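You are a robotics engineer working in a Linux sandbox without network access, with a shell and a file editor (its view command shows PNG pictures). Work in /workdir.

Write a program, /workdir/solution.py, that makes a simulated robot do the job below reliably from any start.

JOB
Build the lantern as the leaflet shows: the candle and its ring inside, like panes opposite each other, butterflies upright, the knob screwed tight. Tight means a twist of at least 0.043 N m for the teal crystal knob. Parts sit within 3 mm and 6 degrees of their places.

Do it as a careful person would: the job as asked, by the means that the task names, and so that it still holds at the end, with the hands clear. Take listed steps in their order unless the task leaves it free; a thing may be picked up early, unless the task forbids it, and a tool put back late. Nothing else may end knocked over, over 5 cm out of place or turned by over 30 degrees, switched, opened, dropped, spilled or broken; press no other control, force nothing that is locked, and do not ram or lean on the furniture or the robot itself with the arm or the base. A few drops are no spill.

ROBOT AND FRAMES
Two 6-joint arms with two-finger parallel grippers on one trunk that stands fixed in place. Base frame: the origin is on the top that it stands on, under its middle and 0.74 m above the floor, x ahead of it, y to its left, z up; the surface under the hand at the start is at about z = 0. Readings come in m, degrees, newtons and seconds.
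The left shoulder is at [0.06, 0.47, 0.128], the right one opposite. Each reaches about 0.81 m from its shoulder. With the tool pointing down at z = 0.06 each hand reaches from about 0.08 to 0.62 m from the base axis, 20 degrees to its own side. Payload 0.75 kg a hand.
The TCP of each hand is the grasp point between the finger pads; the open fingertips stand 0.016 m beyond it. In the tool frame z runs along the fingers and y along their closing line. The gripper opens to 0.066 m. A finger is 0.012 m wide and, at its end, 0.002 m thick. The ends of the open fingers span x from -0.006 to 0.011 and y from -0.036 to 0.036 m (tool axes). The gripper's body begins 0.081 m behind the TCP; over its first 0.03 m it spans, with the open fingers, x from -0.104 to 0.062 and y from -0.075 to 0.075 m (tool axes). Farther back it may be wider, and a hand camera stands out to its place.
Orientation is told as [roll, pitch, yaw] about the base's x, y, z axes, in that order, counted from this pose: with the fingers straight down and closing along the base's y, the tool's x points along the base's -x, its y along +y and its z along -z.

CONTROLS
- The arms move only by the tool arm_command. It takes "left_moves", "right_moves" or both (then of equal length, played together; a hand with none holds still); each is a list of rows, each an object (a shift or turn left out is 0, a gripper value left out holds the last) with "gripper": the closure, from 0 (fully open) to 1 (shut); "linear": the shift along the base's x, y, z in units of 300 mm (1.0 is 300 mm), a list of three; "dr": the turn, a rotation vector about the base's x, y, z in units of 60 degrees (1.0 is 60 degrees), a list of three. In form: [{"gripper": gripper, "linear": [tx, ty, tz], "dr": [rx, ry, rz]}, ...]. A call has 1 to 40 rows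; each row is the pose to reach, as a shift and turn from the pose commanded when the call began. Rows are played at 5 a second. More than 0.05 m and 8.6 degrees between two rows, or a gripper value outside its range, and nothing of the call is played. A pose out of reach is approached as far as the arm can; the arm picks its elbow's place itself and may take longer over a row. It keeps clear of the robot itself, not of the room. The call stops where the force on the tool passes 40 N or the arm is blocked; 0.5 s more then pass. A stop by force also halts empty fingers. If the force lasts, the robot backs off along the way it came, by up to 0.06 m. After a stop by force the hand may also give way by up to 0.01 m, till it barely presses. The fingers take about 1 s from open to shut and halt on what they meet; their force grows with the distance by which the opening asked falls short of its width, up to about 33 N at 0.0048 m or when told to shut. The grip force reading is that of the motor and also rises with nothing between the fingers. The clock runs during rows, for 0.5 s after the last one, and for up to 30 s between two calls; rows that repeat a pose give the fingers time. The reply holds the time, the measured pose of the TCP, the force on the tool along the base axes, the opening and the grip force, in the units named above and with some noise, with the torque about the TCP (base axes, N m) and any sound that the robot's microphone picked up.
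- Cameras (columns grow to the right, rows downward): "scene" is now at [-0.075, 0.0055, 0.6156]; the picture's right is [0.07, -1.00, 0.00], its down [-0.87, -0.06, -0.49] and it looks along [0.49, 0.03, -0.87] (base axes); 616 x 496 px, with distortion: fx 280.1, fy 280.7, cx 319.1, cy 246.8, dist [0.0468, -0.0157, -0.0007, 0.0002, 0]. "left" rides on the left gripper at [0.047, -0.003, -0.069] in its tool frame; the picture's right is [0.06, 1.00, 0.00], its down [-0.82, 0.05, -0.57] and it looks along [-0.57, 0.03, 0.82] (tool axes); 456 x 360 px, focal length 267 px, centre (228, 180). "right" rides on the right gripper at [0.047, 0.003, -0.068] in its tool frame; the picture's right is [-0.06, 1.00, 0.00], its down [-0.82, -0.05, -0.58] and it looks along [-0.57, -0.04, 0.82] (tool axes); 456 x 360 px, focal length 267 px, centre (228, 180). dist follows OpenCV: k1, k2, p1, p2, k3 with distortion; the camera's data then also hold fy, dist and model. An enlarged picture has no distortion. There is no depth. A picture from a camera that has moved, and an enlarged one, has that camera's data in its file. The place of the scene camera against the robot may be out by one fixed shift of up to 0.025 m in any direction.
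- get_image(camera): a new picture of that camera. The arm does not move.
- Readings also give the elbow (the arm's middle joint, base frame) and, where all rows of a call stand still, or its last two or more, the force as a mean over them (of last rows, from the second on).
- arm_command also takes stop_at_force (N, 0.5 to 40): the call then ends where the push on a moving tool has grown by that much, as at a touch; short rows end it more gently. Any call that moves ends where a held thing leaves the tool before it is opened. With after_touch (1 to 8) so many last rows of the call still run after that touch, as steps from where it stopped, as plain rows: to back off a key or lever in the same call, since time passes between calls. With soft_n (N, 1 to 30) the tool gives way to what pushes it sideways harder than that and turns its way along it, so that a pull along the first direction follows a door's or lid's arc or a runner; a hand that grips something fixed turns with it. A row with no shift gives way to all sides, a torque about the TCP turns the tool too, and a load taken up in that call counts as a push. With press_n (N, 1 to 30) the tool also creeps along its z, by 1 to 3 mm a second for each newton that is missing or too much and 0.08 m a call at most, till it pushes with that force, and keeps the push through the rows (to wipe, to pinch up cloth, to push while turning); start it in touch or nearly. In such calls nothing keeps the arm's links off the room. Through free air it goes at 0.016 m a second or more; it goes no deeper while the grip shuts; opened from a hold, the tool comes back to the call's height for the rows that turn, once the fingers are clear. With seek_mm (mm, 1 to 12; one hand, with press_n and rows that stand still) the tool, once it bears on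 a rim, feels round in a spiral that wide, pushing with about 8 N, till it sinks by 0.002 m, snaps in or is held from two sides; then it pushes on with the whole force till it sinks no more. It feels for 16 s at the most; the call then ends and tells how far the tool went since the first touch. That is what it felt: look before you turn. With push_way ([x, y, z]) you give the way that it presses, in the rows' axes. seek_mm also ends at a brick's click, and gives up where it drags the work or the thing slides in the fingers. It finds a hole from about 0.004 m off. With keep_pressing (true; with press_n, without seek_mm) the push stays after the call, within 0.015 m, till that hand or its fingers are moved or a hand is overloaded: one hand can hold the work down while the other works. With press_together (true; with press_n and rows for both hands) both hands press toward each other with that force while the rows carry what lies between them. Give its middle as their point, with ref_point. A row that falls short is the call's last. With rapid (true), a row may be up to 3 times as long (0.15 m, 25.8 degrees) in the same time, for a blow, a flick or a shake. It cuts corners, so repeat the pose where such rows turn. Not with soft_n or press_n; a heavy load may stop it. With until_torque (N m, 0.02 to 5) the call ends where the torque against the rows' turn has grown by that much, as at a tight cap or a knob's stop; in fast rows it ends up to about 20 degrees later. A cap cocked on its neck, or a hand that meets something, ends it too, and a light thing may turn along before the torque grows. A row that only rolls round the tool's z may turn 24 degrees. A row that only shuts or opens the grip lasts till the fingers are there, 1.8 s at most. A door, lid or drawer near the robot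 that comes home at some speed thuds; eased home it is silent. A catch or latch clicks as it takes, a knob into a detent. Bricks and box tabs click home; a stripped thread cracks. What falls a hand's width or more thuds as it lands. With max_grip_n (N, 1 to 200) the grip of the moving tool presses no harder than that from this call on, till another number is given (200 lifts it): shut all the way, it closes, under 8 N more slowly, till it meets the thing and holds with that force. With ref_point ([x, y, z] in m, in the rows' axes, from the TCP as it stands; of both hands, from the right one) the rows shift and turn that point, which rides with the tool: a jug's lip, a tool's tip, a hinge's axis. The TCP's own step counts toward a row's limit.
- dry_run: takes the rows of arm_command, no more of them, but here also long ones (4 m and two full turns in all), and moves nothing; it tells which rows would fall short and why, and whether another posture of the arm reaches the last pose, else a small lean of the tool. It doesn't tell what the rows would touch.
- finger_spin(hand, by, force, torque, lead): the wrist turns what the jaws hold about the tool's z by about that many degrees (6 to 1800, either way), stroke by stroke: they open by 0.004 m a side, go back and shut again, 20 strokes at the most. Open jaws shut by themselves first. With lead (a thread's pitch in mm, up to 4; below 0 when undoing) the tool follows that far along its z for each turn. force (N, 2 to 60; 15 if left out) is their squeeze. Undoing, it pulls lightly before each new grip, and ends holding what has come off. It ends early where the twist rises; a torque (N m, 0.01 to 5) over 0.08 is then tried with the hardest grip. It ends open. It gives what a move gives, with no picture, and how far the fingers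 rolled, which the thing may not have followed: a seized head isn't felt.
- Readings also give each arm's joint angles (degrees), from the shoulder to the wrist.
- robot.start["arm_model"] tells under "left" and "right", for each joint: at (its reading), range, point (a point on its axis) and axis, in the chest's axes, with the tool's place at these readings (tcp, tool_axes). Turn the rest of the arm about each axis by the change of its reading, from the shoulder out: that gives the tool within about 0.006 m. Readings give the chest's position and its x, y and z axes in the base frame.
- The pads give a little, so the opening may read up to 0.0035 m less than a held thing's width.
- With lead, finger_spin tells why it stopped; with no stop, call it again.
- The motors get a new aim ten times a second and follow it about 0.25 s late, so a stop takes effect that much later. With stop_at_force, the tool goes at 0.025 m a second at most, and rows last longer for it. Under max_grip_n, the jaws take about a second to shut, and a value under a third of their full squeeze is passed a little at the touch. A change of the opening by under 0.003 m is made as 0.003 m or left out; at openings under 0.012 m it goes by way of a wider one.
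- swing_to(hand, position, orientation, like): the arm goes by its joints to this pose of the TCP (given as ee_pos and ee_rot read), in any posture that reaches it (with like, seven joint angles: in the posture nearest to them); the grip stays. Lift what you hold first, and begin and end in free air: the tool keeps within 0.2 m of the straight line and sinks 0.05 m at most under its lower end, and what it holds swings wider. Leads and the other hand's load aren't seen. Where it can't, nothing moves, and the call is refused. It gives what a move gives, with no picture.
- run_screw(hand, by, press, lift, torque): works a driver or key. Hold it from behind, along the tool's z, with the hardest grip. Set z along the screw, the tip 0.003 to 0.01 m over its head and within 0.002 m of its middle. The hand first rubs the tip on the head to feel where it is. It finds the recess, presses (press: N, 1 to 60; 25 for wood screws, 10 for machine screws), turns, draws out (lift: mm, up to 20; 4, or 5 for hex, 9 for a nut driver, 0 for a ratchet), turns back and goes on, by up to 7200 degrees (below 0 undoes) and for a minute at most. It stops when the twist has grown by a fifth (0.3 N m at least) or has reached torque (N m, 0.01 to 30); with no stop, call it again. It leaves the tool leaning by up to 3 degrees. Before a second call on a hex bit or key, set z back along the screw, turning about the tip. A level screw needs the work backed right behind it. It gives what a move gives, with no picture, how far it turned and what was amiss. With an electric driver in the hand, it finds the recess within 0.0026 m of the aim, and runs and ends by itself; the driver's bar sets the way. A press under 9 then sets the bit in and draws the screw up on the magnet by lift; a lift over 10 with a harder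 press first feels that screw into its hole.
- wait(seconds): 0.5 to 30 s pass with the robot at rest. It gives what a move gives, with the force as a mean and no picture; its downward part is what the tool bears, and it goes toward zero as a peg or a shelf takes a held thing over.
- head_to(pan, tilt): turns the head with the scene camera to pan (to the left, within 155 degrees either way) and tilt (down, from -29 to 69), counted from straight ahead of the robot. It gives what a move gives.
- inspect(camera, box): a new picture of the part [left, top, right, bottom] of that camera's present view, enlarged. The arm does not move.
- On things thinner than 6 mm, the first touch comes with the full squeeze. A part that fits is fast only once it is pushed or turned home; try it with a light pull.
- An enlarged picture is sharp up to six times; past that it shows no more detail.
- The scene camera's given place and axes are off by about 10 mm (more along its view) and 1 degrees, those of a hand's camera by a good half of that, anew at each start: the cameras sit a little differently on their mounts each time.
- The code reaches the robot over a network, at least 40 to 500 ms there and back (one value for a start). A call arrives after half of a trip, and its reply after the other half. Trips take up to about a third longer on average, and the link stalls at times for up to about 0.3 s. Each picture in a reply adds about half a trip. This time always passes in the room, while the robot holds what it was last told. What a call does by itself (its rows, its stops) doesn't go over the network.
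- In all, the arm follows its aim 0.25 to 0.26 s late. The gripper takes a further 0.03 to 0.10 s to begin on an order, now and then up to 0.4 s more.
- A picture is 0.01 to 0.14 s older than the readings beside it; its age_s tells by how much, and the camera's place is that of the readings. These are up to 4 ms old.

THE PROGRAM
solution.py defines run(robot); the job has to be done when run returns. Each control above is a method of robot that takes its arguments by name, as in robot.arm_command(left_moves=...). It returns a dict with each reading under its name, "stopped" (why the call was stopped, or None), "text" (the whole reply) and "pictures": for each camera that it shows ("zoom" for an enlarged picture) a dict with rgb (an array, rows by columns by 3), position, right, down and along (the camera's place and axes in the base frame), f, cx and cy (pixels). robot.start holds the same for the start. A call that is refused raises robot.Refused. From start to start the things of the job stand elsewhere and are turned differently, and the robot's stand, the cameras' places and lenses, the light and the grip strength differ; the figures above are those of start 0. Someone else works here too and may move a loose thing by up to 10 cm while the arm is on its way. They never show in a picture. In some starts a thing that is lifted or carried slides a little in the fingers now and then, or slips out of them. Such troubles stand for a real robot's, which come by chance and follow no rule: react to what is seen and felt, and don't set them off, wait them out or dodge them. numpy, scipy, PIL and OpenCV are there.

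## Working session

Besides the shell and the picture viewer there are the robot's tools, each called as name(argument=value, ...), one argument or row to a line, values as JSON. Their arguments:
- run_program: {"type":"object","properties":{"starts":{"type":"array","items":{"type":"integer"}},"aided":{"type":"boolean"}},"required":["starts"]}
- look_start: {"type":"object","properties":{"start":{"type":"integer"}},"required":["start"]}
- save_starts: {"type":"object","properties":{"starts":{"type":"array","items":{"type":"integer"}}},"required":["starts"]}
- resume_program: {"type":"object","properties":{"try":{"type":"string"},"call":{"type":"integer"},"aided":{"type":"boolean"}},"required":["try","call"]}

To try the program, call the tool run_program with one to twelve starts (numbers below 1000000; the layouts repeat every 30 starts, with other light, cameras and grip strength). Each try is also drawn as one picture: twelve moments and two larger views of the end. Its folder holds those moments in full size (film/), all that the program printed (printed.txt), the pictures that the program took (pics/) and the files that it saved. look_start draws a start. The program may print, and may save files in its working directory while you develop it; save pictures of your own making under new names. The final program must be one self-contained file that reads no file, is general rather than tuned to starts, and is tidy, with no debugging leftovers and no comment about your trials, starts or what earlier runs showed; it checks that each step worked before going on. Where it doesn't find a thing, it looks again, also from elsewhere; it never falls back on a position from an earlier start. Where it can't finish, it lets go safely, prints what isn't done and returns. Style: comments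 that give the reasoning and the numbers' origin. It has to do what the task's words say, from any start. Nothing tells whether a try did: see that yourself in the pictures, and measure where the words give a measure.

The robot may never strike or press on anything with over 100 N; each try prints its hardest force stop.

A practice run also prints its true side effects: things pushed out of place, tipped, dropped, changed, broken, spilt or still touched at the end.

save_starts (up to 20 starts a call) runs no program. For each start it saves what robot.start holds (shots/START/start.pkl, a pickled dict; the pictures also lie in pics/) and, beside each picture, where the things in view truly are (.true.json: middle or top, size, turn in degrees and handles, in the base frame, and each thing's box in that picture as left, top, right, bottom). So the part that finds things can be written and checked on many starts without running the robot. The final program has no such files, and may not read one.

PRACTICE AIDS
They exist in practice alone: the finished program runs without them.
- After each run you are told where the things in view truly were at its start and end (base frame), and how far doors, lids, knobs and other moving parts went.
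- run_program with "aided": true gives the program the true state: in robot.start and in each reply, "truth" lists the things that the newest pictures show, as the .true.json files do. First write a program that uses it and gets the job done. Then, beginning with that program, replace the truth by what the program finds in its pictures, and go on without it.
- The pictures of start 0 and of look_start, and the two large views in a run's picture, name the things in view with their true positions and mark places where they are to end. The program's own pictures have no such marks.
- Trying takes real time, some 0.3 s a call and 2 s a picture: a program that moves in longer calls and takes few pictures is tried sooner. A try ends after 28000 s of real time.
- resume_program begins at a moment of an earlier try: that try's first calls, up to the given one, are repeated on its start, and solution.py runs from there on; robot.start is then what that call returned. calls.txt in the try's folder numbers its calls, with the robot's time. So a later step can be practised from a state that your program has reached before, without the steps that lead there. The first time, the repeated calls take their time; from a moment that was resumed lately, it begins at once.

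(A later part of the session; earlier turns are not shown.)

```bash
cd /workdir && cat src/a_geom.py src/b_shapes.py
```

```text
"""Builds the butterfly lantern in the leaflet's order: base, candle, ring, posts, panes, roof, knob.

The parts fit within about 1.5 mm, while the arms' readings are off by ten times that. So the arms
first calibrate themselves on pictures of the lantern's base. Things are then found by matching the
edges of their known shapes in the hand cameras' pictures, and each part is measured again in the
hand, by the other hand's camera, before and while it goes in.

Lengths are in metres and angles in radians; a pose is a 4 x 4 matrix in the base frame.
"""
import collections
import contextlib
import itertools

import cv2
import numpy as np
from scipy.optimize import least_squares
from scipy.spatial import ConvexHull
from scipy.spatial.transform import Rotation

MM = 0.001
DEG = np.pi / 180
X, Y, Z = 0, 1, 2


class Trouble(Exception):
    """A step did not go as planned; the caller looks again and tries anew."""


class NoWay(Trouble):
    """No plan was found, so nothing has moved."""


# ---------------------------------------------------------------------------------------- poses

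def shift(x=0.0, y=0.0, z=0.0):
    pose = np.eye(4)
    pose[:3, 3] = x, y, z
    return pose


def turn(axis, angle):
    i, j = (axis + 1) % 3, (axis + 2) % 3
    pose = np.eye(4)
    pose[i, i] = pose[j, j] = np.cos(angle)
    pose[j, i] = np.sin(angle)
    pose[i, j] = -pose[j, i]
    return pose


def motion(six):
    """The pose given by a shift and a rotation vector."""
    pose = shift(*six[:3])
    pose[:3, :3] = cv2.Rodrigues(np.array(six[3:], float))[0]
    return pose


def inverse(pose):
    result = shift(*(-pose[:3, 3] @ pose[:3, :3]))
    result[:3, :3] = pose[:3, :3].T
    return result


def apply(pose, points):
    return np.asarray(points) @ pose[:3, :3].T + pose[:3, 3]


def raised(pose, height):
    return shift(z=height) @ pose


def heading(pose):
    return np.arctan2(pose[Y, X], pose[X, X])


def angle_between(a, b):
    return np.arctan2(np.linalg.norm(np.cross(a, b)), np.dot(a, b))


def difference(start, end):
    """The shift and the rotation vector, in base axes, that lead from one pose to another."""
    rotation = Rotation.from_matrix(end[:3, :3] @ start[:3, :3].T)
    return np.r_[end[:3, 3] - start[:3, 3], rotation.as_rotvec()]


def apart(start, end):
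    """The distance and the angle between two poses."""
    return np.linalg.norm(difference(start, end).reshape(2, 3), axis=1)


def straight(start, end, length, angle=7 * DEG):
    """Evenly spaced poses after start up to end, at most that length and angle apart."""
    count = int(max(apart(start, end) / (length, angle))) + 1
    origin, whole = shift(*start[:3, 3]), difference(start, end)
    return [origin @ motion(whole * k / count) @ inverse(origin) @ start for k in range(1, count + 1)]


def pointing(yaw, tilt):
    """The tool's attitude: fingers down, leaning by tilt so that they point towards yaw."""
    return turn(Z, yaw) @ turn(Y, np.pi - tilt)


# --------------------------------------------------------------------------------------- solids

def points_along(a, b, spacing):
    count = int(np.linalg.norm(b - a) / spacing) + 1
    return a + (np.arange(count)[:, None] + 0.5) / count * (b - a)


class Solid:
    """A convex body, as points along its edges and the planes of its faces (outside is positive)."""

    def __init__(self, points, planes, edges=()):
        self.points, self.planes, self.edges = points, planes, edges
        self.low, self.high = points.min(0), points.max(0)

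    def at(self, pose):
        return Solid(apply(pose, self.points), self.planes @ inverse(pose))

    def distance(self, points):
        """How far outside the points are at least."""
        return (self.planes[:, :3] @ points.T + self.planes[:, 3:]).max(0)

    def entry(self, eye, rays):
        """The multiple of each ray at which it enters the body; infinite where it misses."""
        rate = self.planes[:, :3] @ rays.T + 1e-12
        at = -(self.planes[:, :3] @ eye + self.planes[:, 3])[:, None] / rate
        first = np.where(rate < 0, at, -np.inf).max(0)
        last = np.where(rate > 0, at, np.inf).min(0)
        return np.where((first < last) & (first > 0), first, np.inf)


def hull(*outlines, spacing=8 * MM):
    """The solid that just encloses the outlines; its edges hold both ends and both faces' normals."""
    corners = np.vstack(outlines)
    shell = ConvexHull(corners)
    edges = []
    for face, neighbours in enumerate(shell.neighbors):
        for k, other in enumerate(neighbours):
            normals = shell.equations[[face, other], :3]
            if other > face and normals[0] @ normals[1] < 0.9999:
                edges.append((*corners[np.delete(shell.simplices[face], k)], *normals))
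    points = np.vstack([corners] + [points_along(a, b, spacing) for a, b, _, _ in edges])
    return Solid(points, np.unique(shell.equations.round(7), axis=0), edges)


def oblong(length, width, z, x=0, y=0):
    """A level rectangle, given in mm."""
    signs = (1, 1), (-1, 1), (-1, -1), (1, -1)
    return np.array([(x + i * length / 2, y + j * width / 2, z) for i, j in signs]) * MM


def square(width, z, x=0, y=0):
    return oblong(width, width, z, x, y)


def circle(width, z, sides=32):
    """A level regular polygon, given in mm across its flats."""
    angles = (np.arange(sides) + 0.5) * 2 * np.pi / sides
    radius = width / 2 / np.cos(np.pi / sides)
    return np.c_[radius * np.cos(angles), radius * np.sin(angles), np.full(sides, z)] * MM


def block(length, width, low, high, x=0, y=0, **options):
    return hull(oblong(length, width, low, x, y), oblong(length, width, high, x, y), **options)


def rod(width, low, high, sides=32, **options):
    return hull(circle(width, low, sides), circle(width, high, sides), **options)


def gap(these, those, enough=30 * MM):
    """The clearance between two groups of solids, up to `enough`; negative where they overlap."""
    if not these or not those:
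        return enough
    low, high = np.array([b.low for b in those]), np.array([b.high for b in those])
    for a in these:
        boxes_apart = np.maximum(low - a.high, a.low - high).max(1)
        for k in np.flatnonzero(boxes_apart < enough):
            b = those[k]
            enough = min(enough, max(boxes_apart[k], min(a.distance(b.points).min(), b.distance(a.points).min())))
    return enough


# ------------------------------------------------------------------------------------- the kit

class Shape:
    """What a kind of thing looks like. Its origin is the middle of its foot, its z its upright axis.

    marks are closed outlines on its upward faces (holes, rims); edges lower than seen_above are too
    ragged or too shaded to go by. folds is how many turns about z leave it unchanged. colour is a
    test that the pixels of the swatch points pass.
    """

    def __init__(self, name, solids, marks=(), seen_above=-1.0, folds=4, spacing=4 * MM, colour=None, swatch=None):
        self.name, self.solids, self.folds, self.colour, self.swatch = name, solids, folds, colour, swatch
        self.height = max(solid.high[Z] for solid in solids)
        self.radius = max(np.linalg.norm(solid.points - self.middle(), axis=1).max() for solid in solids)
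        up = np.array([0.0, 0.0, 1.0])
        edges = [edge for solid in solids for edge in solid.edges]
        edges += [(a, b, up, up) for mark in marks for a, b in zip(mark, np.roll(mark, 1, 0))]
        samples = np.array([(point, (b - a) / np.linalg.norm(b - a), one, other) for a, b, one, other in edges
                            for point in points_along(a, b, spacing) if point[Z] > seen_above])
        self.points, self.tangents, self.normals = samples[:, 0], samples[:, 1], samples[:, 2:]
        # Facets that meet at under 15 degrees stand for a round face, which shows only its contour.
        agreement = (self.normals[:, 0] * self.normals[:, 1]).sum(1)
        self.smooth = (agreement > np.cos(15 * DEG)) & (agreement < 1)

    def middle(self, pose=np.eye(4)):
        return apply(pose, (0, 0, self.height / 2))

    def at(self, pose):
        return [solid.at(pose) for solid in self.solids]

    def twins(self, pose):
        """All the poses in which it is just as in this one."""
        return [pose @ turn(Z, 2 * np.pi * k / self.folds) for k in range(self.folds)]

    def edges(self, pose, eye):
        """The edge points that show from the eye, and the edges' directions there."""
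        eye = apply(inverse(pose), eye)
        front = np.einsum('ijk,ik->ij', self.normals, eye - self.points) > 0
        shown = np.flatnonzero(front.any(1) & ~(self.smooth & front.all(1)))
        if len(self.solids) > 1:
            for solid in self.solids:
                shown = shown[solid.entry(eye, self.points[shown] - eye) > 0.995]
        return apply(pose, self.points[shown]), self.tangents[shown] @ pose[:3, :3].T


def teal(rgb):
    """Red is a third of green and blue in the teal glass, nine tenths in the green board."""
    return rgb[..., 0] + 10.0 < 0.7 * rgb[..., 1:].min(-1)


def pale(rgb):
    """Blue is nine tenths of red in the cream wax, two thirds in wood."""
    return rgb.min(-1) > np.maximum(0.78 * rgb.max(-1), 105)


def lying(shape, axis_height, axis=Y):
    """The pose of a shape on its side, with its middle over the origin."""
    return shift(z=axis_height * MM) @ turn(axis, np.pi / 2) @ shift(z=-shape.height / 2)


# Sizes in mm, measured on close-up pictures of the kit. 24 folds stand for a round thing.
CORNERS = [(x, y) for x in (44, -44) for y in (44, -44)]
SLOTS = -72, -24, 24, 72
BASE = Shape('base', [block(114, 114, 0, 20), rod(48, 20, 26)],
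             [square(10.5, 20, x, y) for x, y in CORNERS] + [circle(42, 26)], seen_above=19.5 * MM)
CANDLE = Shape('candle', [rod(38, 0, 52), hull(circle(3, 54), circle(8.5, 62), circle(1, 73))], folds=24,
               colour=pale, swatch=circle(20, 46, 8))
RING = Shape('ring', [rod(48, 0, 12)], [circle(40, 12)], seen_above=11.5 * MM, folds=24)
POST = Shape('post', [block(9.3, 9.3, 0, 13), block(16, 16, 13, 120),
                      hull(square(6.3, 120), square(6.3, 124), square(2, 129.5))],
             [square(4, 120, x, y) for x in (6, -6) for y in (6, -6)])
PANE = Shape('pane', [block(78, 3, 0, 104)], folds=2, swatch=np.mgrid[-30:31:10, :1, 86:99:6].reshape(3, -1).T * MM)
ROOF = Shape('roof', [block(114, 114, 0, 6), hull(square(75, 6), square(32, 25)), block(32, 32, 25, 39.5),
                      rod(5.5, 39.5, 50, sides=4)], [square(7.6, 6, x, y) for x, y in CORNERS], seen_above=5.5 * MM)
KNOB = Shape('knob', [rod(20, 0, 12), hull(circle(14, 12, 8), circle(27, 18.5, 8), circle(27, 28.5, 8),
                                           circle(14, 34, 8))], folds=8, colour=teal, swatch=circle(10, 25, 8))
# The project board with its two racks; its x points away from the robot.
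POST_SLOTS = [(50 + x, 125) for x in SLOTS]
PANE_SLOTS = [(50 + x, -155) for x in SLOTS]
BOARD = Shape('board', [block(320, 640, 0, 8, spacing=20 * MM), block(190, 50, 8, 30, 50, 125),
                        block(190, 100, 8, 32, 50, -155)], seen_above=7.5 * MM, folds=1, spacing=10 * MM)
BOARD_TOP = 8 * MM

# The ways in which each thing can rest on a level top, the likelier first.
UPRIGHT = np.eye(4)
ATTITUDES = {BASE: [UPRIGHT], CANDLE: [UPRIGHT, lying(CANDLE, 19)], RING: [UPRIGHT], POST: [lying(POST, 8)],
             PANE: [lying(PANE, 1.5, X)], ROOF: [UPRIGHT], KNOB: [lying(KNOB, 13.5), UPRIGHT]}
```

```bash
cd /workdir && cat src/c_vision.py
```

```text
# --------------------------------------------------------------------------------------- vision

DIRECTIONS = 8  # edge directions told apart in a coarse search


def read_camera(picture):
    camera = shift(*picture['position'])
    axes = np.transpose([picture[axis] for axis in ('right', 'down', 'along')])
    camera[:3, :3] = Rotation.from_matrix(axes).as_matrix()
    return camera


class View:
    """A hand camera's picture, with that arm's joints and the solids of both arms at that moment."""

    def __init__(self, picture, arm, arms):
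        self.rgb, self.f = picture['rgb'], picture['f']
        self.centre = np.array([picture['cx'], picture['cy']]) - 0.5  # pixel k spans k to k + 1
        self.size = np.array(self.rgb.shape[1::-1])
        self.arm, self.arms = arm, arms
        self.joints = arm.backward(read_camera(picture) @ inverse(arm.mount))
        self.camera = arm.camera_on(arm.tool_at(self.joints))
        # A root lifts the edges of dark things; the blur calms the grain.
        self.image = cv2.GaussianBlur(16 * np.sqrt(self.rgb.astype(np.float32) + 16), (0, 0), 0.9)
        self.slope_x, self.slope_y = (cv2.Sobel(self.image, -1, *order, scale=1 / 8) for order in ((1, 0), (0, 1)))
        self.slope = np.sqrt((self.slope_x ** 2 + self.slope_y ** 2).mean(2))
        # The flattest third of a picture shows only grain; an edge stands well above that.
        self.faint = 0.5 + 2.5 * np.percentile(self.slope, 33)
        self.free = None

    @property
    def eye(self):
        return self.camera[:3, 3]

    def project(self, points):
        """Pixels and depths of points."""
        local = (points - self.eye) @ self.camera[:3, :3]
        depth = np.maximum(local[..., Z], 1 * MM)
        return self.centre + self.f * local[..., :2] / depth[..., None], depth

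    def hide(self, solids):
        """Notes how far each pixel sees before it meets an arm or one of these solids."""
        free = np.full(self.size[::-1] // 2, 9, np.float32)
        for solid in self.arms + solids:
            pixels = self.project(solid.points)[0] / 2
            (left, top), (right, bottom) = np.clip([pixels.min(0), pixels.max(0) + 1], 0, self.size // 2).astype(int)
            grid = np.mgrid[top:bottom, left:right][::-1].reshape(2, -1).T
            rays = np.c_[(2 * grid + 0.5 - self.centre) / self.f, np.ones(len(grid))] @ self.camera[:3, :3].T
            patch = free[top:bottom, left:right]
            np.minimum(patch, solid.entry(self.eye, rays).reshape(patch.shape), out=patch)
        free[[0, -1]] = free[:, [0, -1]] = 0
        self.free = cv2.erode(free, np.ones((3, 3))).repeat(2, 0).repeat(2, 1)

    def index(self, pixels):
        """Flat indices of pixels; those outside the picture go to its border, which sees nothing."""
        whole = np.clip(pixels + 0.5, 0, self.size - 1).astype(np.int32)
        return whole[..., Y] * self.size[X] + whole[..., X]

    def sees(self, points):
        pixels, depth = self.project(points)
        return self.free.ravel()[self.index(pixels)] > depth - 8 * MM

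    def colours(self, points):
        """The colours at those of the points that are in view."""
        return self.rgb.reshape(-1, 3)[self.index(self.project(points[self.sees(points)])[0])]

    def edge_maps(self, slack):
        """For each direction, how surely an edge runs within slack pixels, less what clutter gives."""
        doubled = np.arctan2(2 * (self.slope_x * self.slope_y).sum(2), (self.slope_x ** 2 - self.slope_y ** 2).sum(2))
        rows, columns = np.indices(doubled.shape, np.float32)
        across, down = np.cos(doubled / 2), np.sin(doubled / 2)
        sure = self.slope ** 2 / (self.slope ** 2 + np.float32(self.faint) ** 2 * 2)
        for side in (1, -1):
            sure *= self.slope >= cv2.remap(self.slope, columns + side * across, rows + side * down, cv2.INTER_LINEAR)
        disc = cv2.getStructuringElement(cv2.MORPH_ELLIPSE, (2 * slack + 1,) * 2)
        maps = []
        for k in range(DIRECTIONS):
            aligned = ((1 + np.cos(doubled - np.float32(2 * np.pi * k / DIRECTIONS))) / 2) ** 4
            near = cv2.GaussianBlur(cv2.dilate(sure * aligned, disc), (0, 0), slack / 2)
            maps.append(near - 0.6 * cv2.blur(near, (12 * slack + 1,) * 2))
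        return np.array(maps).reshape(DIRECTIONS, -1)

    def outline(self, points, tangents):
        """Pixels, depths and the unit normals in the picture of edge points."""
        pixels, depth = self.project(points)
        run = self.project(points + 0.1 * MM * tangents)[0] - pixels
        return pixels, depth, np.c_[-run[:, Y], run[:, X]] / (np.linalg.norm(run, axis=1, keepdims=True) + 1e-9)

    def nearest_edges(self, pixels, normals, reach):
        """How far along each normal the likeliest edge lies, and how sure it is (0 to 1)."""
        steps = np.arange(-2 * reach, 2 * reach + 0.1, 0.5)
        spots = (pixels[:, None] + normals[:, None] * steps[:, None]).astype(np.float32)
        slope_x, slope_y = (cv2.remap(slope, spots, None, cv2.INTER_CUBIC) for slope in (self.slope_x, self.slope_y))
        nx, ny = normals.T[:, :, None, None]
        across = np.sqrt(((slope_x * nx + slope_y * ny) ** 2).mean(2))
        along = np.sqrt(((slope_x * ny - slope_y * nx) ** 2).mean(2))[:, 1:-1]
        before, here, after = across[:, :-2], across[:, 1:-1], across[:, 2:]
        strength = np.maximum(here - along, 0) * (here > before) * (here >= after)
        best = np.arange(len(pixels)), (np.sqrt(strength) * np.exp(-0.5 * (steps[1:-1] / reach) ** 2)).argmax(1)
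        vertex = (after - before)[best] / (2 * np.maximum((2 * here - before - after)[best], 1e-6))
        sure = strength[best] ** 2 / (strength[best] ** 2 + (self.faint / 2) ** 2)
        return steps[1:-1][best[1]] + 0.5 * np.clip(vertex, -1, 1), sure


def scan(shape, poses, shifts, view, slack):
    """Scores each pose, moved by each of the shifts, by how much of its outline lies near edges."""
    middles = np.array([shape.middle(pose) for pose in poses])
    centres, distances = view.project(middles)
    maps = view.edge_maps(int(np.clip(slack * view.f / np.median(distances) + 0.5, 1, 6)))
    scores = []
    for pose, middle, centre, distance in zip(poses, middles, centres, distances):
        points, tangents = shape.edges(pose, view.eye)
        few = slice(None, None, len(points) // 70 + 1)
        pixels, depth, normals = view.outline(points[few], tangents[few])
        direction = np.round(np.arctan2(normals[:, Y], normals[:, X]) / np.pi * DIRECTIONS).astype(int)
        # A short shift of the thing moves each point's picture in inverse proportion to its depth.
        moves = view.project(middle + shifts)[0] - centre
        index = view.index(pixels + moves[:, None] * (distance / depth)[:, None])
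        seen = view.free.ravel()[index] > depth - 8 * MM
        # The added count keeps a pose that hardly shows from winning by chance.
        scores.append((maps[direction % DIRECTIONS, index] * seen).sum(1) / (seen.sum(1) + 20))
    return np.array(scores)


def fit(shape, pose, views, frame, spread, reach=2 * MM):
    """Draws a pose onto the edges in the views. Returns it with the share of its outline that is met.

    spread is how far the pose may be expected to shift along, and turn about, the frame's axes.
    """
    def posed(change):
        return frame @ motion(change * spread) @ inverse(frame) @ pose

    change = np.zeros(6)
    for width in (reach, reach, reach / 2, 0.5 * MM, 0.5 * MM):
        current = posed(change)
        nudges = [posed(change + 0.01 * unit) @ inverse(current) for unit in np.eye(6)]
        found = []
        for view in views:
            points, tangents = shape.edges(current, view.eye)
            shown = view.sees(points)
            if shown.sum() < 8:
                continue
            pixels, depth, normals = view.outline(points[shown], tangents[shown])
            scale = view.f / np.median(depth)
            offsets, sure = view.nearest_edges(pixels, normals, max(width * scale, 1.2))
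            rates = [((view.project(apply(nudge, points[shown]))[0] - pixels) * normals).sum(1) / 0.01
                     for nudge in nudges]
            # An edge is placed to a third of a pixel, and the shapes are true to a quarter of a mm.
            found.append(np.c_[np.c_[np.transpose(rates), offsets] / np.hypot(0.35, width / 2 * scale), sure])
        if not found:
            return pose, 0.0
        found = np.vstack(found)
        rates, offsets, sure = found[:, :6], found[:, 6], found[:, 7]
        step = np.zeros(6)
        for _ in range(6):
            # Neighbouring points err alike, so four of them count as one; outliers fade (Cauchy).
            weighted = rates.T * sure / 4 / (1 + (offsets - rates @ step) ** 2)
            step = np.linalg.solve(weighted @ rates + np.eye(6), weighted @ offsets - change)
        change = change + step
    met = sure * (np.abs(offsets - rates @ step) < 2.5)
    return posed(change), met.sum() / (len(met) + 8)


def grid(half, pitch, first=(1, 0, 0), second=(0, 1, 0)):
    """Shifts that cover a square, spanned by two directions."""
    steps = np.arange(-round(half / pitch), round(half / pitch) + 1) * pitch
    return np.array(list(itertools.product(steps, steps))) @ np.array([first, second], float)
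```

```bash
cd /workdir && cat src/d_arm.py src/e_bench.py
```

```text
# ----------------------------------------------------------------------------------------- arms

# Links, from robot.start["arm_model"]. The elbow sits 59.55 mm ahead of the upper arm's axis.
UPPER_ARM, UPPER_BEND = np.hypot(0.05955, 0.3), np.arctan2(0.05955, 0.3)
FOREARM, WRIST_TO_TCP = 0.3, 0.1998
# Waist, shoulder, elbow, forearm roll, wrist pitch, wrist roll. Narrower than the joints' ranges: a
# stretched arm reads nearly the 40 N that stop a call, and a straight wrist is a singularity.
LOWEST = np.array([-110, -45, 38, -150, 14, -170]) * DEG
HIGHEST = np.array([110, 66, 160, 150, 122, 170]) * DEG
FULLY_OPEN = 66 * MM

# The hand in tool axes (mm), from pictures of one hand by the other. All but the fingers, which
# have to work close to things, are drawn 5 mm too large.
FINGERS = {side: hull(*(oblong(width, thickness, z, y=side * (inside + thickness / 2))
                        for width, thickness, z, inside in ((12, 2, 16, 0), (58, 24, -25, 1),
                                                            (50, 29, -42, 2), (46, 27, -80, 3))), spacing=6 * MM)
           for side in (1, -1)}
HAND = [block(68, 160, -108, -75, x=-1), block(40, 30, -99, -65, x=47), block(90, 58, -143, -87, x=-78),
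        block(70, 50, -135, -100, x=-11), rod(90, -230, -125, sides=8, spacing=15 * MM)]
FOREARM_LINK = rod(70, -30, 330, sides=6, spacing=20 * MM)

# How wrong the readings may be, as spreads: six joint offsets, the sag of shoulder and elbow under
# their load, the pose of the arm's foot and that of the camera on the hand.
ERROR_SPREAD = np.r_[[1.5 * DEG] * 6, [2 * DEG] * 2, [7 * MM] * 3, [0.7 * DEG] * 3, [5 * MM] * 3, [0.5 * DEG] * 3]


def weight_on(joints):
    """The arm's weight about the shoulder and the elbow, in kg m, by rough link masses."""
    _, shoulder, elbow, roll, pitch, _ = joints
    slope = shoulder + elbow
    hand = np.sin(slope) * np.cos(pitch) + np.cos(slope) * np.sin(pitch) * np.cos(roll)
    about_elbow = 1.3 * FOREARM * np.sin(slope) + 0.08 * hand
    return np.array([about_elbow + 2.2 * UPPER_ARM * np.sin(shoulder + UPPER_BEND), about_elbow])


class Arm:
    """One arm with its gripper and camera. Poses going in and out are true ones, not readings."""

    def __init__(self, robot, side, readings):
        self.robot, self.side, self.readings = robot, side, readings
        self.sign = 1 if side == 'left' else -1
        self.shoulder = shift(0.06, 0.47 * self.sign, 0.128)
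        self.rest = shift(0.27, 0.34 * self.sign, 0.28) @ pointing(-30 * DEG * self.sign, 0)
        self.commanded = self.read_pose()
        picture = readings['pictures'][side]
        self.mount = inverse(self.commanded) @ read_camera(picture)
        self.focal_length, self.picture_size = picture['f'], np.array(picture['rgb'].shape[1::-1])
        self.errors = np.zeros(len(ERROR_SPREAD))
        self.learnt_lag = np.zeros((2, 6))  # for each joint, when rising and when falling
        self.load = None  # the thing in the hand
        self.in_hand = None  # its pose in tool axes

    def reading(self, name):
        return self.readings[f'{self.side}_{name}']

    def read_pose(self):
        pose = shift(*self.reading('ee_pos'))
        pose[:3, :3] = Rotation.from_euler('xyz', self.reading('ee_rot'), degrees=True).as_matrix()
        return pose @ pointing(0, 0)

    def elbow_at(self, joints):
        return self.shoulder @ turn(Z, joints[0]) @ turn(Y, joints[1]) @ shift(0.05955, 0, 0.3) @ turn(Y, joints[2])

    def forward(self, joints):
        """The tool's pose on a flawless arm."""
        return (self.elbow_at(joints) @ shift(z=FOREARM) @ turn(Z, joints[3]) @ turn(Y, joints[4])
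                @ turn(Z, joints[5]) @ shift(z=WRIST_TO_TCP))

    def backward(self, pose):
        """The joints of a flawless arm, elbow up; a pose out of reach gives a straight arm."""
        x, y, z = apply(pose, (0, 0, -WRIST_TO_TCP)) - self.shoulder[:3, 3]
        cosine = (x * x + y * y + z * z - UPPER_ARM ** 2 - FOREARM ** 2) / (2 * UPPER_ARM * FOREARM)
        bend = np.arccos(np.clip(cosine, -1, 1))
        waist, elbow = np.arctan2(y, x), bend + UPPER_BEND
        shoulder = (np.arctan2(np.hypot(x, y), z) - UPPER_BEND
                    - np.arctan2(FOREARM * np.sin(bend), UPPER_ARM + FOREARM * np.cos(bend)))
        wrist = turn(Y, -shoulder - elbow) @ turn(Z, -waist) @ pose
        return np.array([waist, shoulder, elbow, np.arctan2(wrist[Y, Z], wrist[X, Z]),
                         np.arccos(np.clip(wrist[Z, Z], -1, 1)), np.arctan2(wrist[Z, Y], -wrist[Z, X])])

    @property
    def joints(self):
        """The joint readings, worked back from the tool's pose, which is read more finely."""
        return self.backward(self.read_pose())

    def misreading(self, joints):
        return self.errors[:6] + np.r_[0, self.errors[6:8] * weight_on(joints), 0, 0, 0]

    def tool_at(self, joints):
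        foot = self.shoulder @ motion(self.errors[8:14]) @ inverse(self.shoulder)
        return foot @ self.forward(joints + self.misreading(joints))

    def joints_for(self, tool):
        true = self.backward(self.shoulder @ inverse(self.shoulder @ motion(self.errors[8:14])) @ tool)
        return true - self.misreading(true - self.misreading(true))

    @property
    def tool(self):
        return self.tool_at(self.joints)

    @property
    def held(self):
        """The pose of the load."""
        return self.tool @ self.in_hand

    def camera_on(self, tool):
        return tool @ self.mount @ motion(self.errors[14:])

    @staticmethod
    def allows(joints):
        """Within limits, and not leaning out past its own foot, where there may be a wall."""
        leans_out = -0.3 * np.sin(joints[1]) * abs(np.sin(joints[0]))
        return bool((joints > LOWEST).all() and (joints < HIGHEST).all() and leans_out < 70 * MM)

    def reaches(self, tool):
        return self.allows(self.joints_for(tool))

    def bearing(self, point):
        """The yaw at which the arm faces a point."""
        return np.arctan2(point[Y] - self.shoulder[Y, 3], point[X] - self.shoulder[X, 3])

    def solids(self, joints=None, opening=None, loaded=False):
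        """Fingers, hand and forearm in that posture (or as they are), with the load if asked."""
        joints = self.joints if joints is None else joints
        opening = self.reading('opening') if opening is None else opening
        tool = self.tool_at(joints)
        solids = [finger.at(tool @ shift(y=side * opening / 2)) for side, finger in FINGERS.items()]
        solids += [solid.at(tool) for solid in HAND] + [FOREARM_LINK.at(self.elbow_at(joints))]
        return solids + (self.load.shape.at(tool @ self.in_hand) if loaded and self.load else [])

    def take_note(self, reply):
        self.readings.update(reply)
        if reply['stopped']:
            self.commanded = self.read_pose()
        return reply['stopped']

    def start(self):
        """Rows count from the commanded pose, which no reading tells; a swing makes it known."""
        self.commanded = shift(-20 * MM, 30 * MM * self.sign, 15 * MM) @ self.read_pose()
        angles = Rotation.from_matrix((self.commanded @ pointing(0, 0))[:3, :3]).as_euler('xyz', degrees=True)
        self.take_note(self.robot.swing_to(hand=self.side, position=self.commanded[:3, 3].tolist(),
                                           orientation=angles.tolist()))

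    def play(self, poses, opening=None, **options):
        """Commands these poses in turn. Returns why the arm stopped short, or None."""
        rows = []
        for pose in poses:
            rows += straight(rows[-1] if rows else self.commanded, pose, 48 * MM, 8.4 * DEG)
        # Twenty rows turn by less than half a circle, so their rotation vectors stay unambiguous.
        for first in range(0, len(rows), 20):
            steps = [difference(self.commanded, pose) for pose in rows[first:first + 20]]
            grip = {} if opening is None else {'gripper': float(np.clip(1 - opening / FULLY_OPEN, 0, 1))}
            moves = [dict(linear=(step[:3] / 0.3).tolist(), dr=(step[3:] / (60 * DEG)).tolist(), **grip)
                     for step in steps]
            reply = self.robot.arm_command(**{f'{self.side}_moves': moves}, **options)
            self.commanded = rows[first:first + 20][-1]
            if self.take_note(reply):
                return reply['stopped']
        return None

    def lag(self, joints, way):
        """How far each joint comes to rest above its command, having moved that way (1 up, -1 down).

        Friction holds a joint short of its command. At the shoulder it cancels the arm's weight on
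        the way forward and adds to it on the way back, by as much as 20 mm at the tool.
        """
        rising = np.array([-0.22, 0, -0.25, -0.3, -0.4, -0.3]) * DEG
        falling = np.array([0.22, 0.9 + 2.2 * weight_on(joints)[0], 0.9, 0.3, 0.4, 0.3]) * DEG
        return (1 + way) / 2 * (rising + self.learnt_lag[0]) + (1 - way) / 2 * (falling + self.learnt_lag[1])

    def follow(self, postures, free=True, opening=None):
        """Moves through these joint readings. A move that ends in free air refines the lags."""
        ways = np.clip(np.diff([self.joints, *postures], axis=0) / (0.08 * DEG), -1, 1)
        poses = [self.forward(joints - self.lag(joints, way)) for joints, way in zip(postures, ways)]
        stopped = self.play(poses + poses[-1:] * 3, opening)  # the arm creeps on for another 0.6 s
        if stopped:
            raise Trouble(f'the {self.side} arm {stopped}')
        if free:
            miss = np.clip(self.joints - postures[-1], -0.8 * DEG, 0.8 * DEG)
            self.learnt_lag += 0.6 * miss * np.clip([1 + ways[-1], 1 - ways[-1]], 0, 1)

    def line(self, goal, pace=20 * MM, **options):
        """Moves the tool straight to a pose, by `pace` in each row."""
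        postures = [self.joints_for(tool) for tool in straight(self.tool, goal, pace)]
        if not ((postures > LOWEST - 4 * DEG) & (postures < HIGHEST + 4 * DEG)).all():
            raise Trouble(f'the {self.side} arm cannot go there in a straight line')
        self.follow(postures, **options)

    def settle(self, goal, within=1 * MM, tries=4):
        """Repeats a short move until the tool is there."""
        for _ in range(tries):
            if (apart(self.tool, goal) < (within, 1 * DEG)).all():
                return
            self.line(goal, 10 * MM)

    def grip(self, opening, force=200):
        """Opens or shuts the fingers, and returns the opening they came to."""
        stopped = self.play([self.commanded], opening, max_grip_n=force)
        if stopped:
            raise Trouble(f'the {self.side} gripper {stopped}')
        return self.reading('opening')

    def twist(self, angle):
        """Rolls the hand clockwise, following a thread of 1 mm pitch. Tells whether it met a firm stop."""
        steps = np.linspace(0, angle, int(angle / (8 * DEG)) + 2)[1:]
        stopped = self.play([self.commanded @ turn(Z, step) @ shift(z=step / (2 * np.pi) * MM) for step in steps],
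                            until_torque=0.08)
        if stopped and 'torque' not in stopped:
            raise Trouble(f'the {self.side} arm {stopped}')
        return bool(stopped)

    def photograph(self, points=None):
        """A picture, enlarged as far as still shows the points."""
        camera, size = self.camera_on(self.tool), self.picture_size
        if points is not None:
            local = apply(inverse(camera), points)
            pixels = np.clip(size / 2 + self.focal_length * local[:, :2] / np.maximum(local[:, 2:], 10 * MM), 0, size)
            half = size / 2 * max(*np.ptp(pixels, axis=0) / size, 0.2)
            if half[X] < 0.48 * size[X]:
                middle = np.clip((pixels.min(0) + pixels.max(0)) / 2, half, size - half)
                box = np.clip([middle - half, middle + half], 0, size).ravel().tolist()
                return self.robot.inspect(camera=self.side, box=box)['pictures']['zoom']
        return self.robot.get_image(camera=self.side)['pictures'][self.side]


# ------------------------------------------------------------------------------------ the bench

TABLE = block(1000, 1400, -50, 0, x=250, spacing=1.0)
MAST = hull(circle(100, 0, 8), circle(100, 90, 8), oblong(200, 100, 700, x=-70), spacing=20 * MM)
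FEET = [rod(220, 0, 130, sides=8, spacing=20 * MM).at(shift(0.06, y)) for y in (0.47, -0.47)]
# Until things are found, all below the posts' tips (147 mm) and an uncalibrated arm's error is taken as full.
UNKNOWN = block(1000, 1400, -50, 175, x=250, spacing=1.0)
# The leaflet leans back by 30 degrees, from just behind the board's far edge. In the board's axes.
LEAFLET = hull(oblong(200, 600, 0, x=262, y=20), oblong(50, 600, 275, x=337, y=20), spacing=20 * MM)
NEAREST_BOARD = shift(0.21)  # a board can lie no nearer than against the mast
TRAVEL_GAP = 15 * MM  # covers how far an arm strays from its path on the move
ABOVE_FINGERS = 14 * DEG  # things are looked at this far above the picture's middle, clear of the fingers


class Thing:
    """Something on the bench. `on` is the rack or base that it is fitted to and moves with."""

    def __init__(self, shape, pose=None, on=None):
        self.shape, self.pose, self.on, self.name = shape, pose, on, shape.name
        self.lost = False  # whether it has turned out not to be at its pose

    @property
    def middle(self):
        return self.shape.middle(self.pose)


class Group:
    """Things that move as one. Its pose is how they have moved from where they are noted."""

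    def __init__(self, things):
        self.things = things

    def edges(self, pose, eye):
        return map(np.vstack, zip(*(thing.shape.edges(pose @ thing.pose, eye) for thing in self.things)))


def around(shape, pose, margin):
    """Points that enclose a thing with a margin."""
    points = np.vstack([solid.points[::3] for solid in shape.at(pose)])
    return np.vstack([points + margin * way for way in np.r_[np.eye(3), -np.eye(3)]])


class Bench:
    """Keeps track of where things are, and moves the arms about without touching them."""

    def __init__(self, robot):
        readings = dict(robot.start)
        self.arms = [Arm(robot, side, readings) for side in ('left', 'right')]
        self.board, self.base = Thing(BOARD), Thing(BASE)
        self.things = [self.board, self.base]
        self.surveyed = False
        self.chance = np.random.default_rng(0)

    def other(self, arm):
        return self.arms[arm is self.arms[0]]

    def riders(self, thing):
        return [rider for rider in self.things if rider.on is thing]

    def place(self, thing, pose):
        """Notes a new pose, for the thing and all that is fitted to it."""
        for rider in self.riders(thing):
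            rider.pose = pose @ inverse(thing.pose) @ rider.pose
        thing.pose, thing.lost = pose, False

    def solids(self, but=()):
        """The solids of the things at rest."""
        but = [*but, *(arm.load for arm in self.arms)]
        known = [thing for thing in self.things if thing.pose is not None and not thing.lost and thing not in but]
        return [MAST, *FEET] + [solid for thing in known for solid in thing.shape.at(thing.pose)]

    def leaflet(self):
        return LEAFLET.at(NEAREST_BOARD if self.board.pose is None else self.board.pose)

    def obstacles(self, but=()):
        return self.solids(but) + [self.leaflet(), TABLE if self.surveyed else UNKNOWN]

    # ---- travel

    def route(self, arm, goal, obstacles, opening):
        """Postures that lead to the goal joints with room to spare, by the shortest free detour."""
        def room(joints):
            return gap(arm.solids(joints, opening, loaded=True), obstacles, TRAVEL_GAP)

        def leg(first, last):
            # At the arm's full reach, 4 degrees of waist or shoulder are one row's 48 mm.
            count = int(max(np.abs(last - first) / DEG / (4, 4, 6, 8, 8, 8))) + 1
            return list(np.linspace(first, last, count + 1)[1:])

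        def free(first, last):
            key = first.tobytes() + last.tobytes()
            if key not in known:
                # Only near its two ends may the way be as tight as it is there.
                known[key] = all(arm.allows(joints) or not arm.allows(start) for joints in leg(first, last)) and all(
                    room(joints) >= min(TRAVEL_GAP, *(tight + 50 * MM * np.abs(joints - end)[:3].max()
                                                      for end, tight in ends)) for joints in leg(first, last))
            return known[key]

        def near(joints):
            tool = arm.tool_at(joints)
            options = [arm.joints_for(raised(tool, rise * MM) @ shift(z=-back * MM))
                       for rise, back in ((30, 0), (70, 0), (130, 0), (0, 50), (50, 50), (110, 70))]
            options += [joints + np.array([0, -back, fold, 0, 0, 0]) * DEG for back, fold in ((15, 0), (30, 15))]
            return [joints] + [option for option in options if arm.allows(option)]

        start, known = arm.joints, {}
        ends = [(joints, room(joints) - 2 * MM) for joints in (start, goal)]
        middles = [arm.joints_for(arm.rest)] + list((start + goal) / 2 + self.chance.normal(
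            (0, -15, -5, 0, 0, 0), (15, 10, 15, 15, 20, 30), (8, 6)) * DEG)
        detours = [[]] + [[middle] for middle in middles if arm.allows(middle)]
        ways = [[start, first, *detour, last, goal]
                for first, detour, last in itertools.product(near(start), detours, near(goal))]
        ways.sort(key=lambda way: np.linalg.norm(np.diff(way, axis=0) * (2, 2, 1.5, 1, 1, 0.5), axis=1).sum())
        for way in ways:
            legs = [(first, last) for first, last in zip(way, way[1:]) if first is not last]
            if all(free(*ends_of_leg) for ends_of_leg in legs):
                return [joints for ends_of_leg in legs for joints in leg(*ends_of_leg)]
        return None

    def travel(self, arm, tool, opening=None):
        """Takes the hand to a pose through free air, first sending the other arm off if need be."""
        other = self.other(arm)
        widest = max(opening or 0, arm.reading('opening'))
        postures = self.route(arm, arm.joints_for(tool), self.obstacles() + other.solids(loaded=True), widest)
        if postures is not None and gap(arm.solids(postures[-1], widest, loaded=True),
                                        other.solids(loaded=True)) > 8 * MM:
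            arm.follow(postures, opening=opening)
        elif tool is not arm.rest and not self.resting(other) and not other.load:
            self.travel(other, other.rest)
            self.travel(arm, tool, opening)
        else:
            raise NoWay(f'there is no free way for the {arm.side} arm')

    @staticmethod
    def resting(arm):
        return apart(arm.tool, arm.rest)[0] < 40 * MM

    def make_room(self, arm, needed):
        """Sends the other arm to rest if it is close to the solids that this one will need."""
        other = self.other(arm)
        if gap(needed, other.solids(loaded=True)) < 25 * MM and not self.resting(other):
            self.travel(other, other.rest)

    # ---- looking

    def viewpoints(self, arm, target, distances, tilts):
        """Tool poses within reach from which the camera sees a point, with the lines of sight."""
        for yaw, tilt, distance in itertools.product(range(-160, 161, 20), tilts, distances):
            attitude = pointing(arm.bearing(target) + yaw * DEG, tilt * DEG)
            camera = arm.camera_on(attitude)
            sight = camera[:3, :3] @ (0, -np.sin(ABOVE_FINGERS), np.cos(ABOVE_FINGERS))
            tool = shift(*(target - distance * sight - camera[:3, 3])) @ attitude
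            if arm.reaches(tool):
                yield tool, sight, distance

    def go_and_look(self, arms, target, distances, dislike, keep_off=()):
        """Takes one of the arms to the free viewpoint least disliked, counting the way there too."""
        options = []
        for arm in arms:
            joints = arm.joints
            for tool, sight, distance in self.viewpoints(arm, target, distances, range(-35, 56, 15)):
                way = np.abs(arm.joints_for(tool) - joints).max()
                options.append((dislike(sight, distance) + 0.15 * way, arm, tool))
        obstacles = self.obstacles() + list(keep_off)
        for _, arm, tool in sorted(options, key=lambda option: option[0]):
            if gap(arm.solids(arm.joints_for(tool), FULLY_OPEN), obstacles) > 20 * MM:
                with contextlib.suppress(NoWay):
                    self.travel(arm, tool, FULLY_OPEN)
                    return arm
        raise Trouble('there is no free place to look from')

    def view(self, arm, points=None):
        return View(arm.photograph(points), arm, [solid for each in self.arms for solid in each.solids()])

    def look_down(self, target, distance, points=None, unlike=()):
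        """A view from above with an empty hand; from another side than the views `unlike`."""
        def dislike(sight, away):
            hidden = any(solid.entry(target - away * sight, sight[None])[0] < away - 30 * MM for solid in solids)
            return (np.arccos(-sight[Z]) + 4 * abs(away - distance) + hidden
                    + 3 * sum(max(35 * DEG - angle_between(sight, target - view.eye), 0) for view in unlike))

        solids = self.solids()
        arm = self.go_and_look([arm for arm in self.arms if not arm.load], target,
                               distance * np.array([0.85, 1, 1.25, 1.6]), dislike)
        sight_line = hull(target + grid(40 * MM, 40 * MM), [arm.camera_on(arm.tool)[:3, 3]], spacing=20 * MM)
        self.make_room(arm, [sight_line])
        return self.view(arm, points)

    def look_across(self, arm, key_points, points, keep_off, unlike=()):
        """A view, from the side and past the other hand, of the key points of its work."""
        def dislike(sight, away):
            eye = target - away * sight
            hidden = np.min([solid.entry(eye, key_points - eye) for solid in solids], axis=0) < 0.97
            return (2 * hidden.mean() + abs(np.arcsin(-sight[Z]) - 25 * DEG) + 3 * away
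                    + 2 * sum(max(60 * DEG - angle_between(sight, target - view.eye), 0) for view in unlike))

        target, solids = key_points.mean(0), self.solids() + self.other(arm).solids()
        self.go_and_look([arm], target, (0.22, 0.27, 0.33), dislike, keep_off)
        return self.view(arm, points)
```

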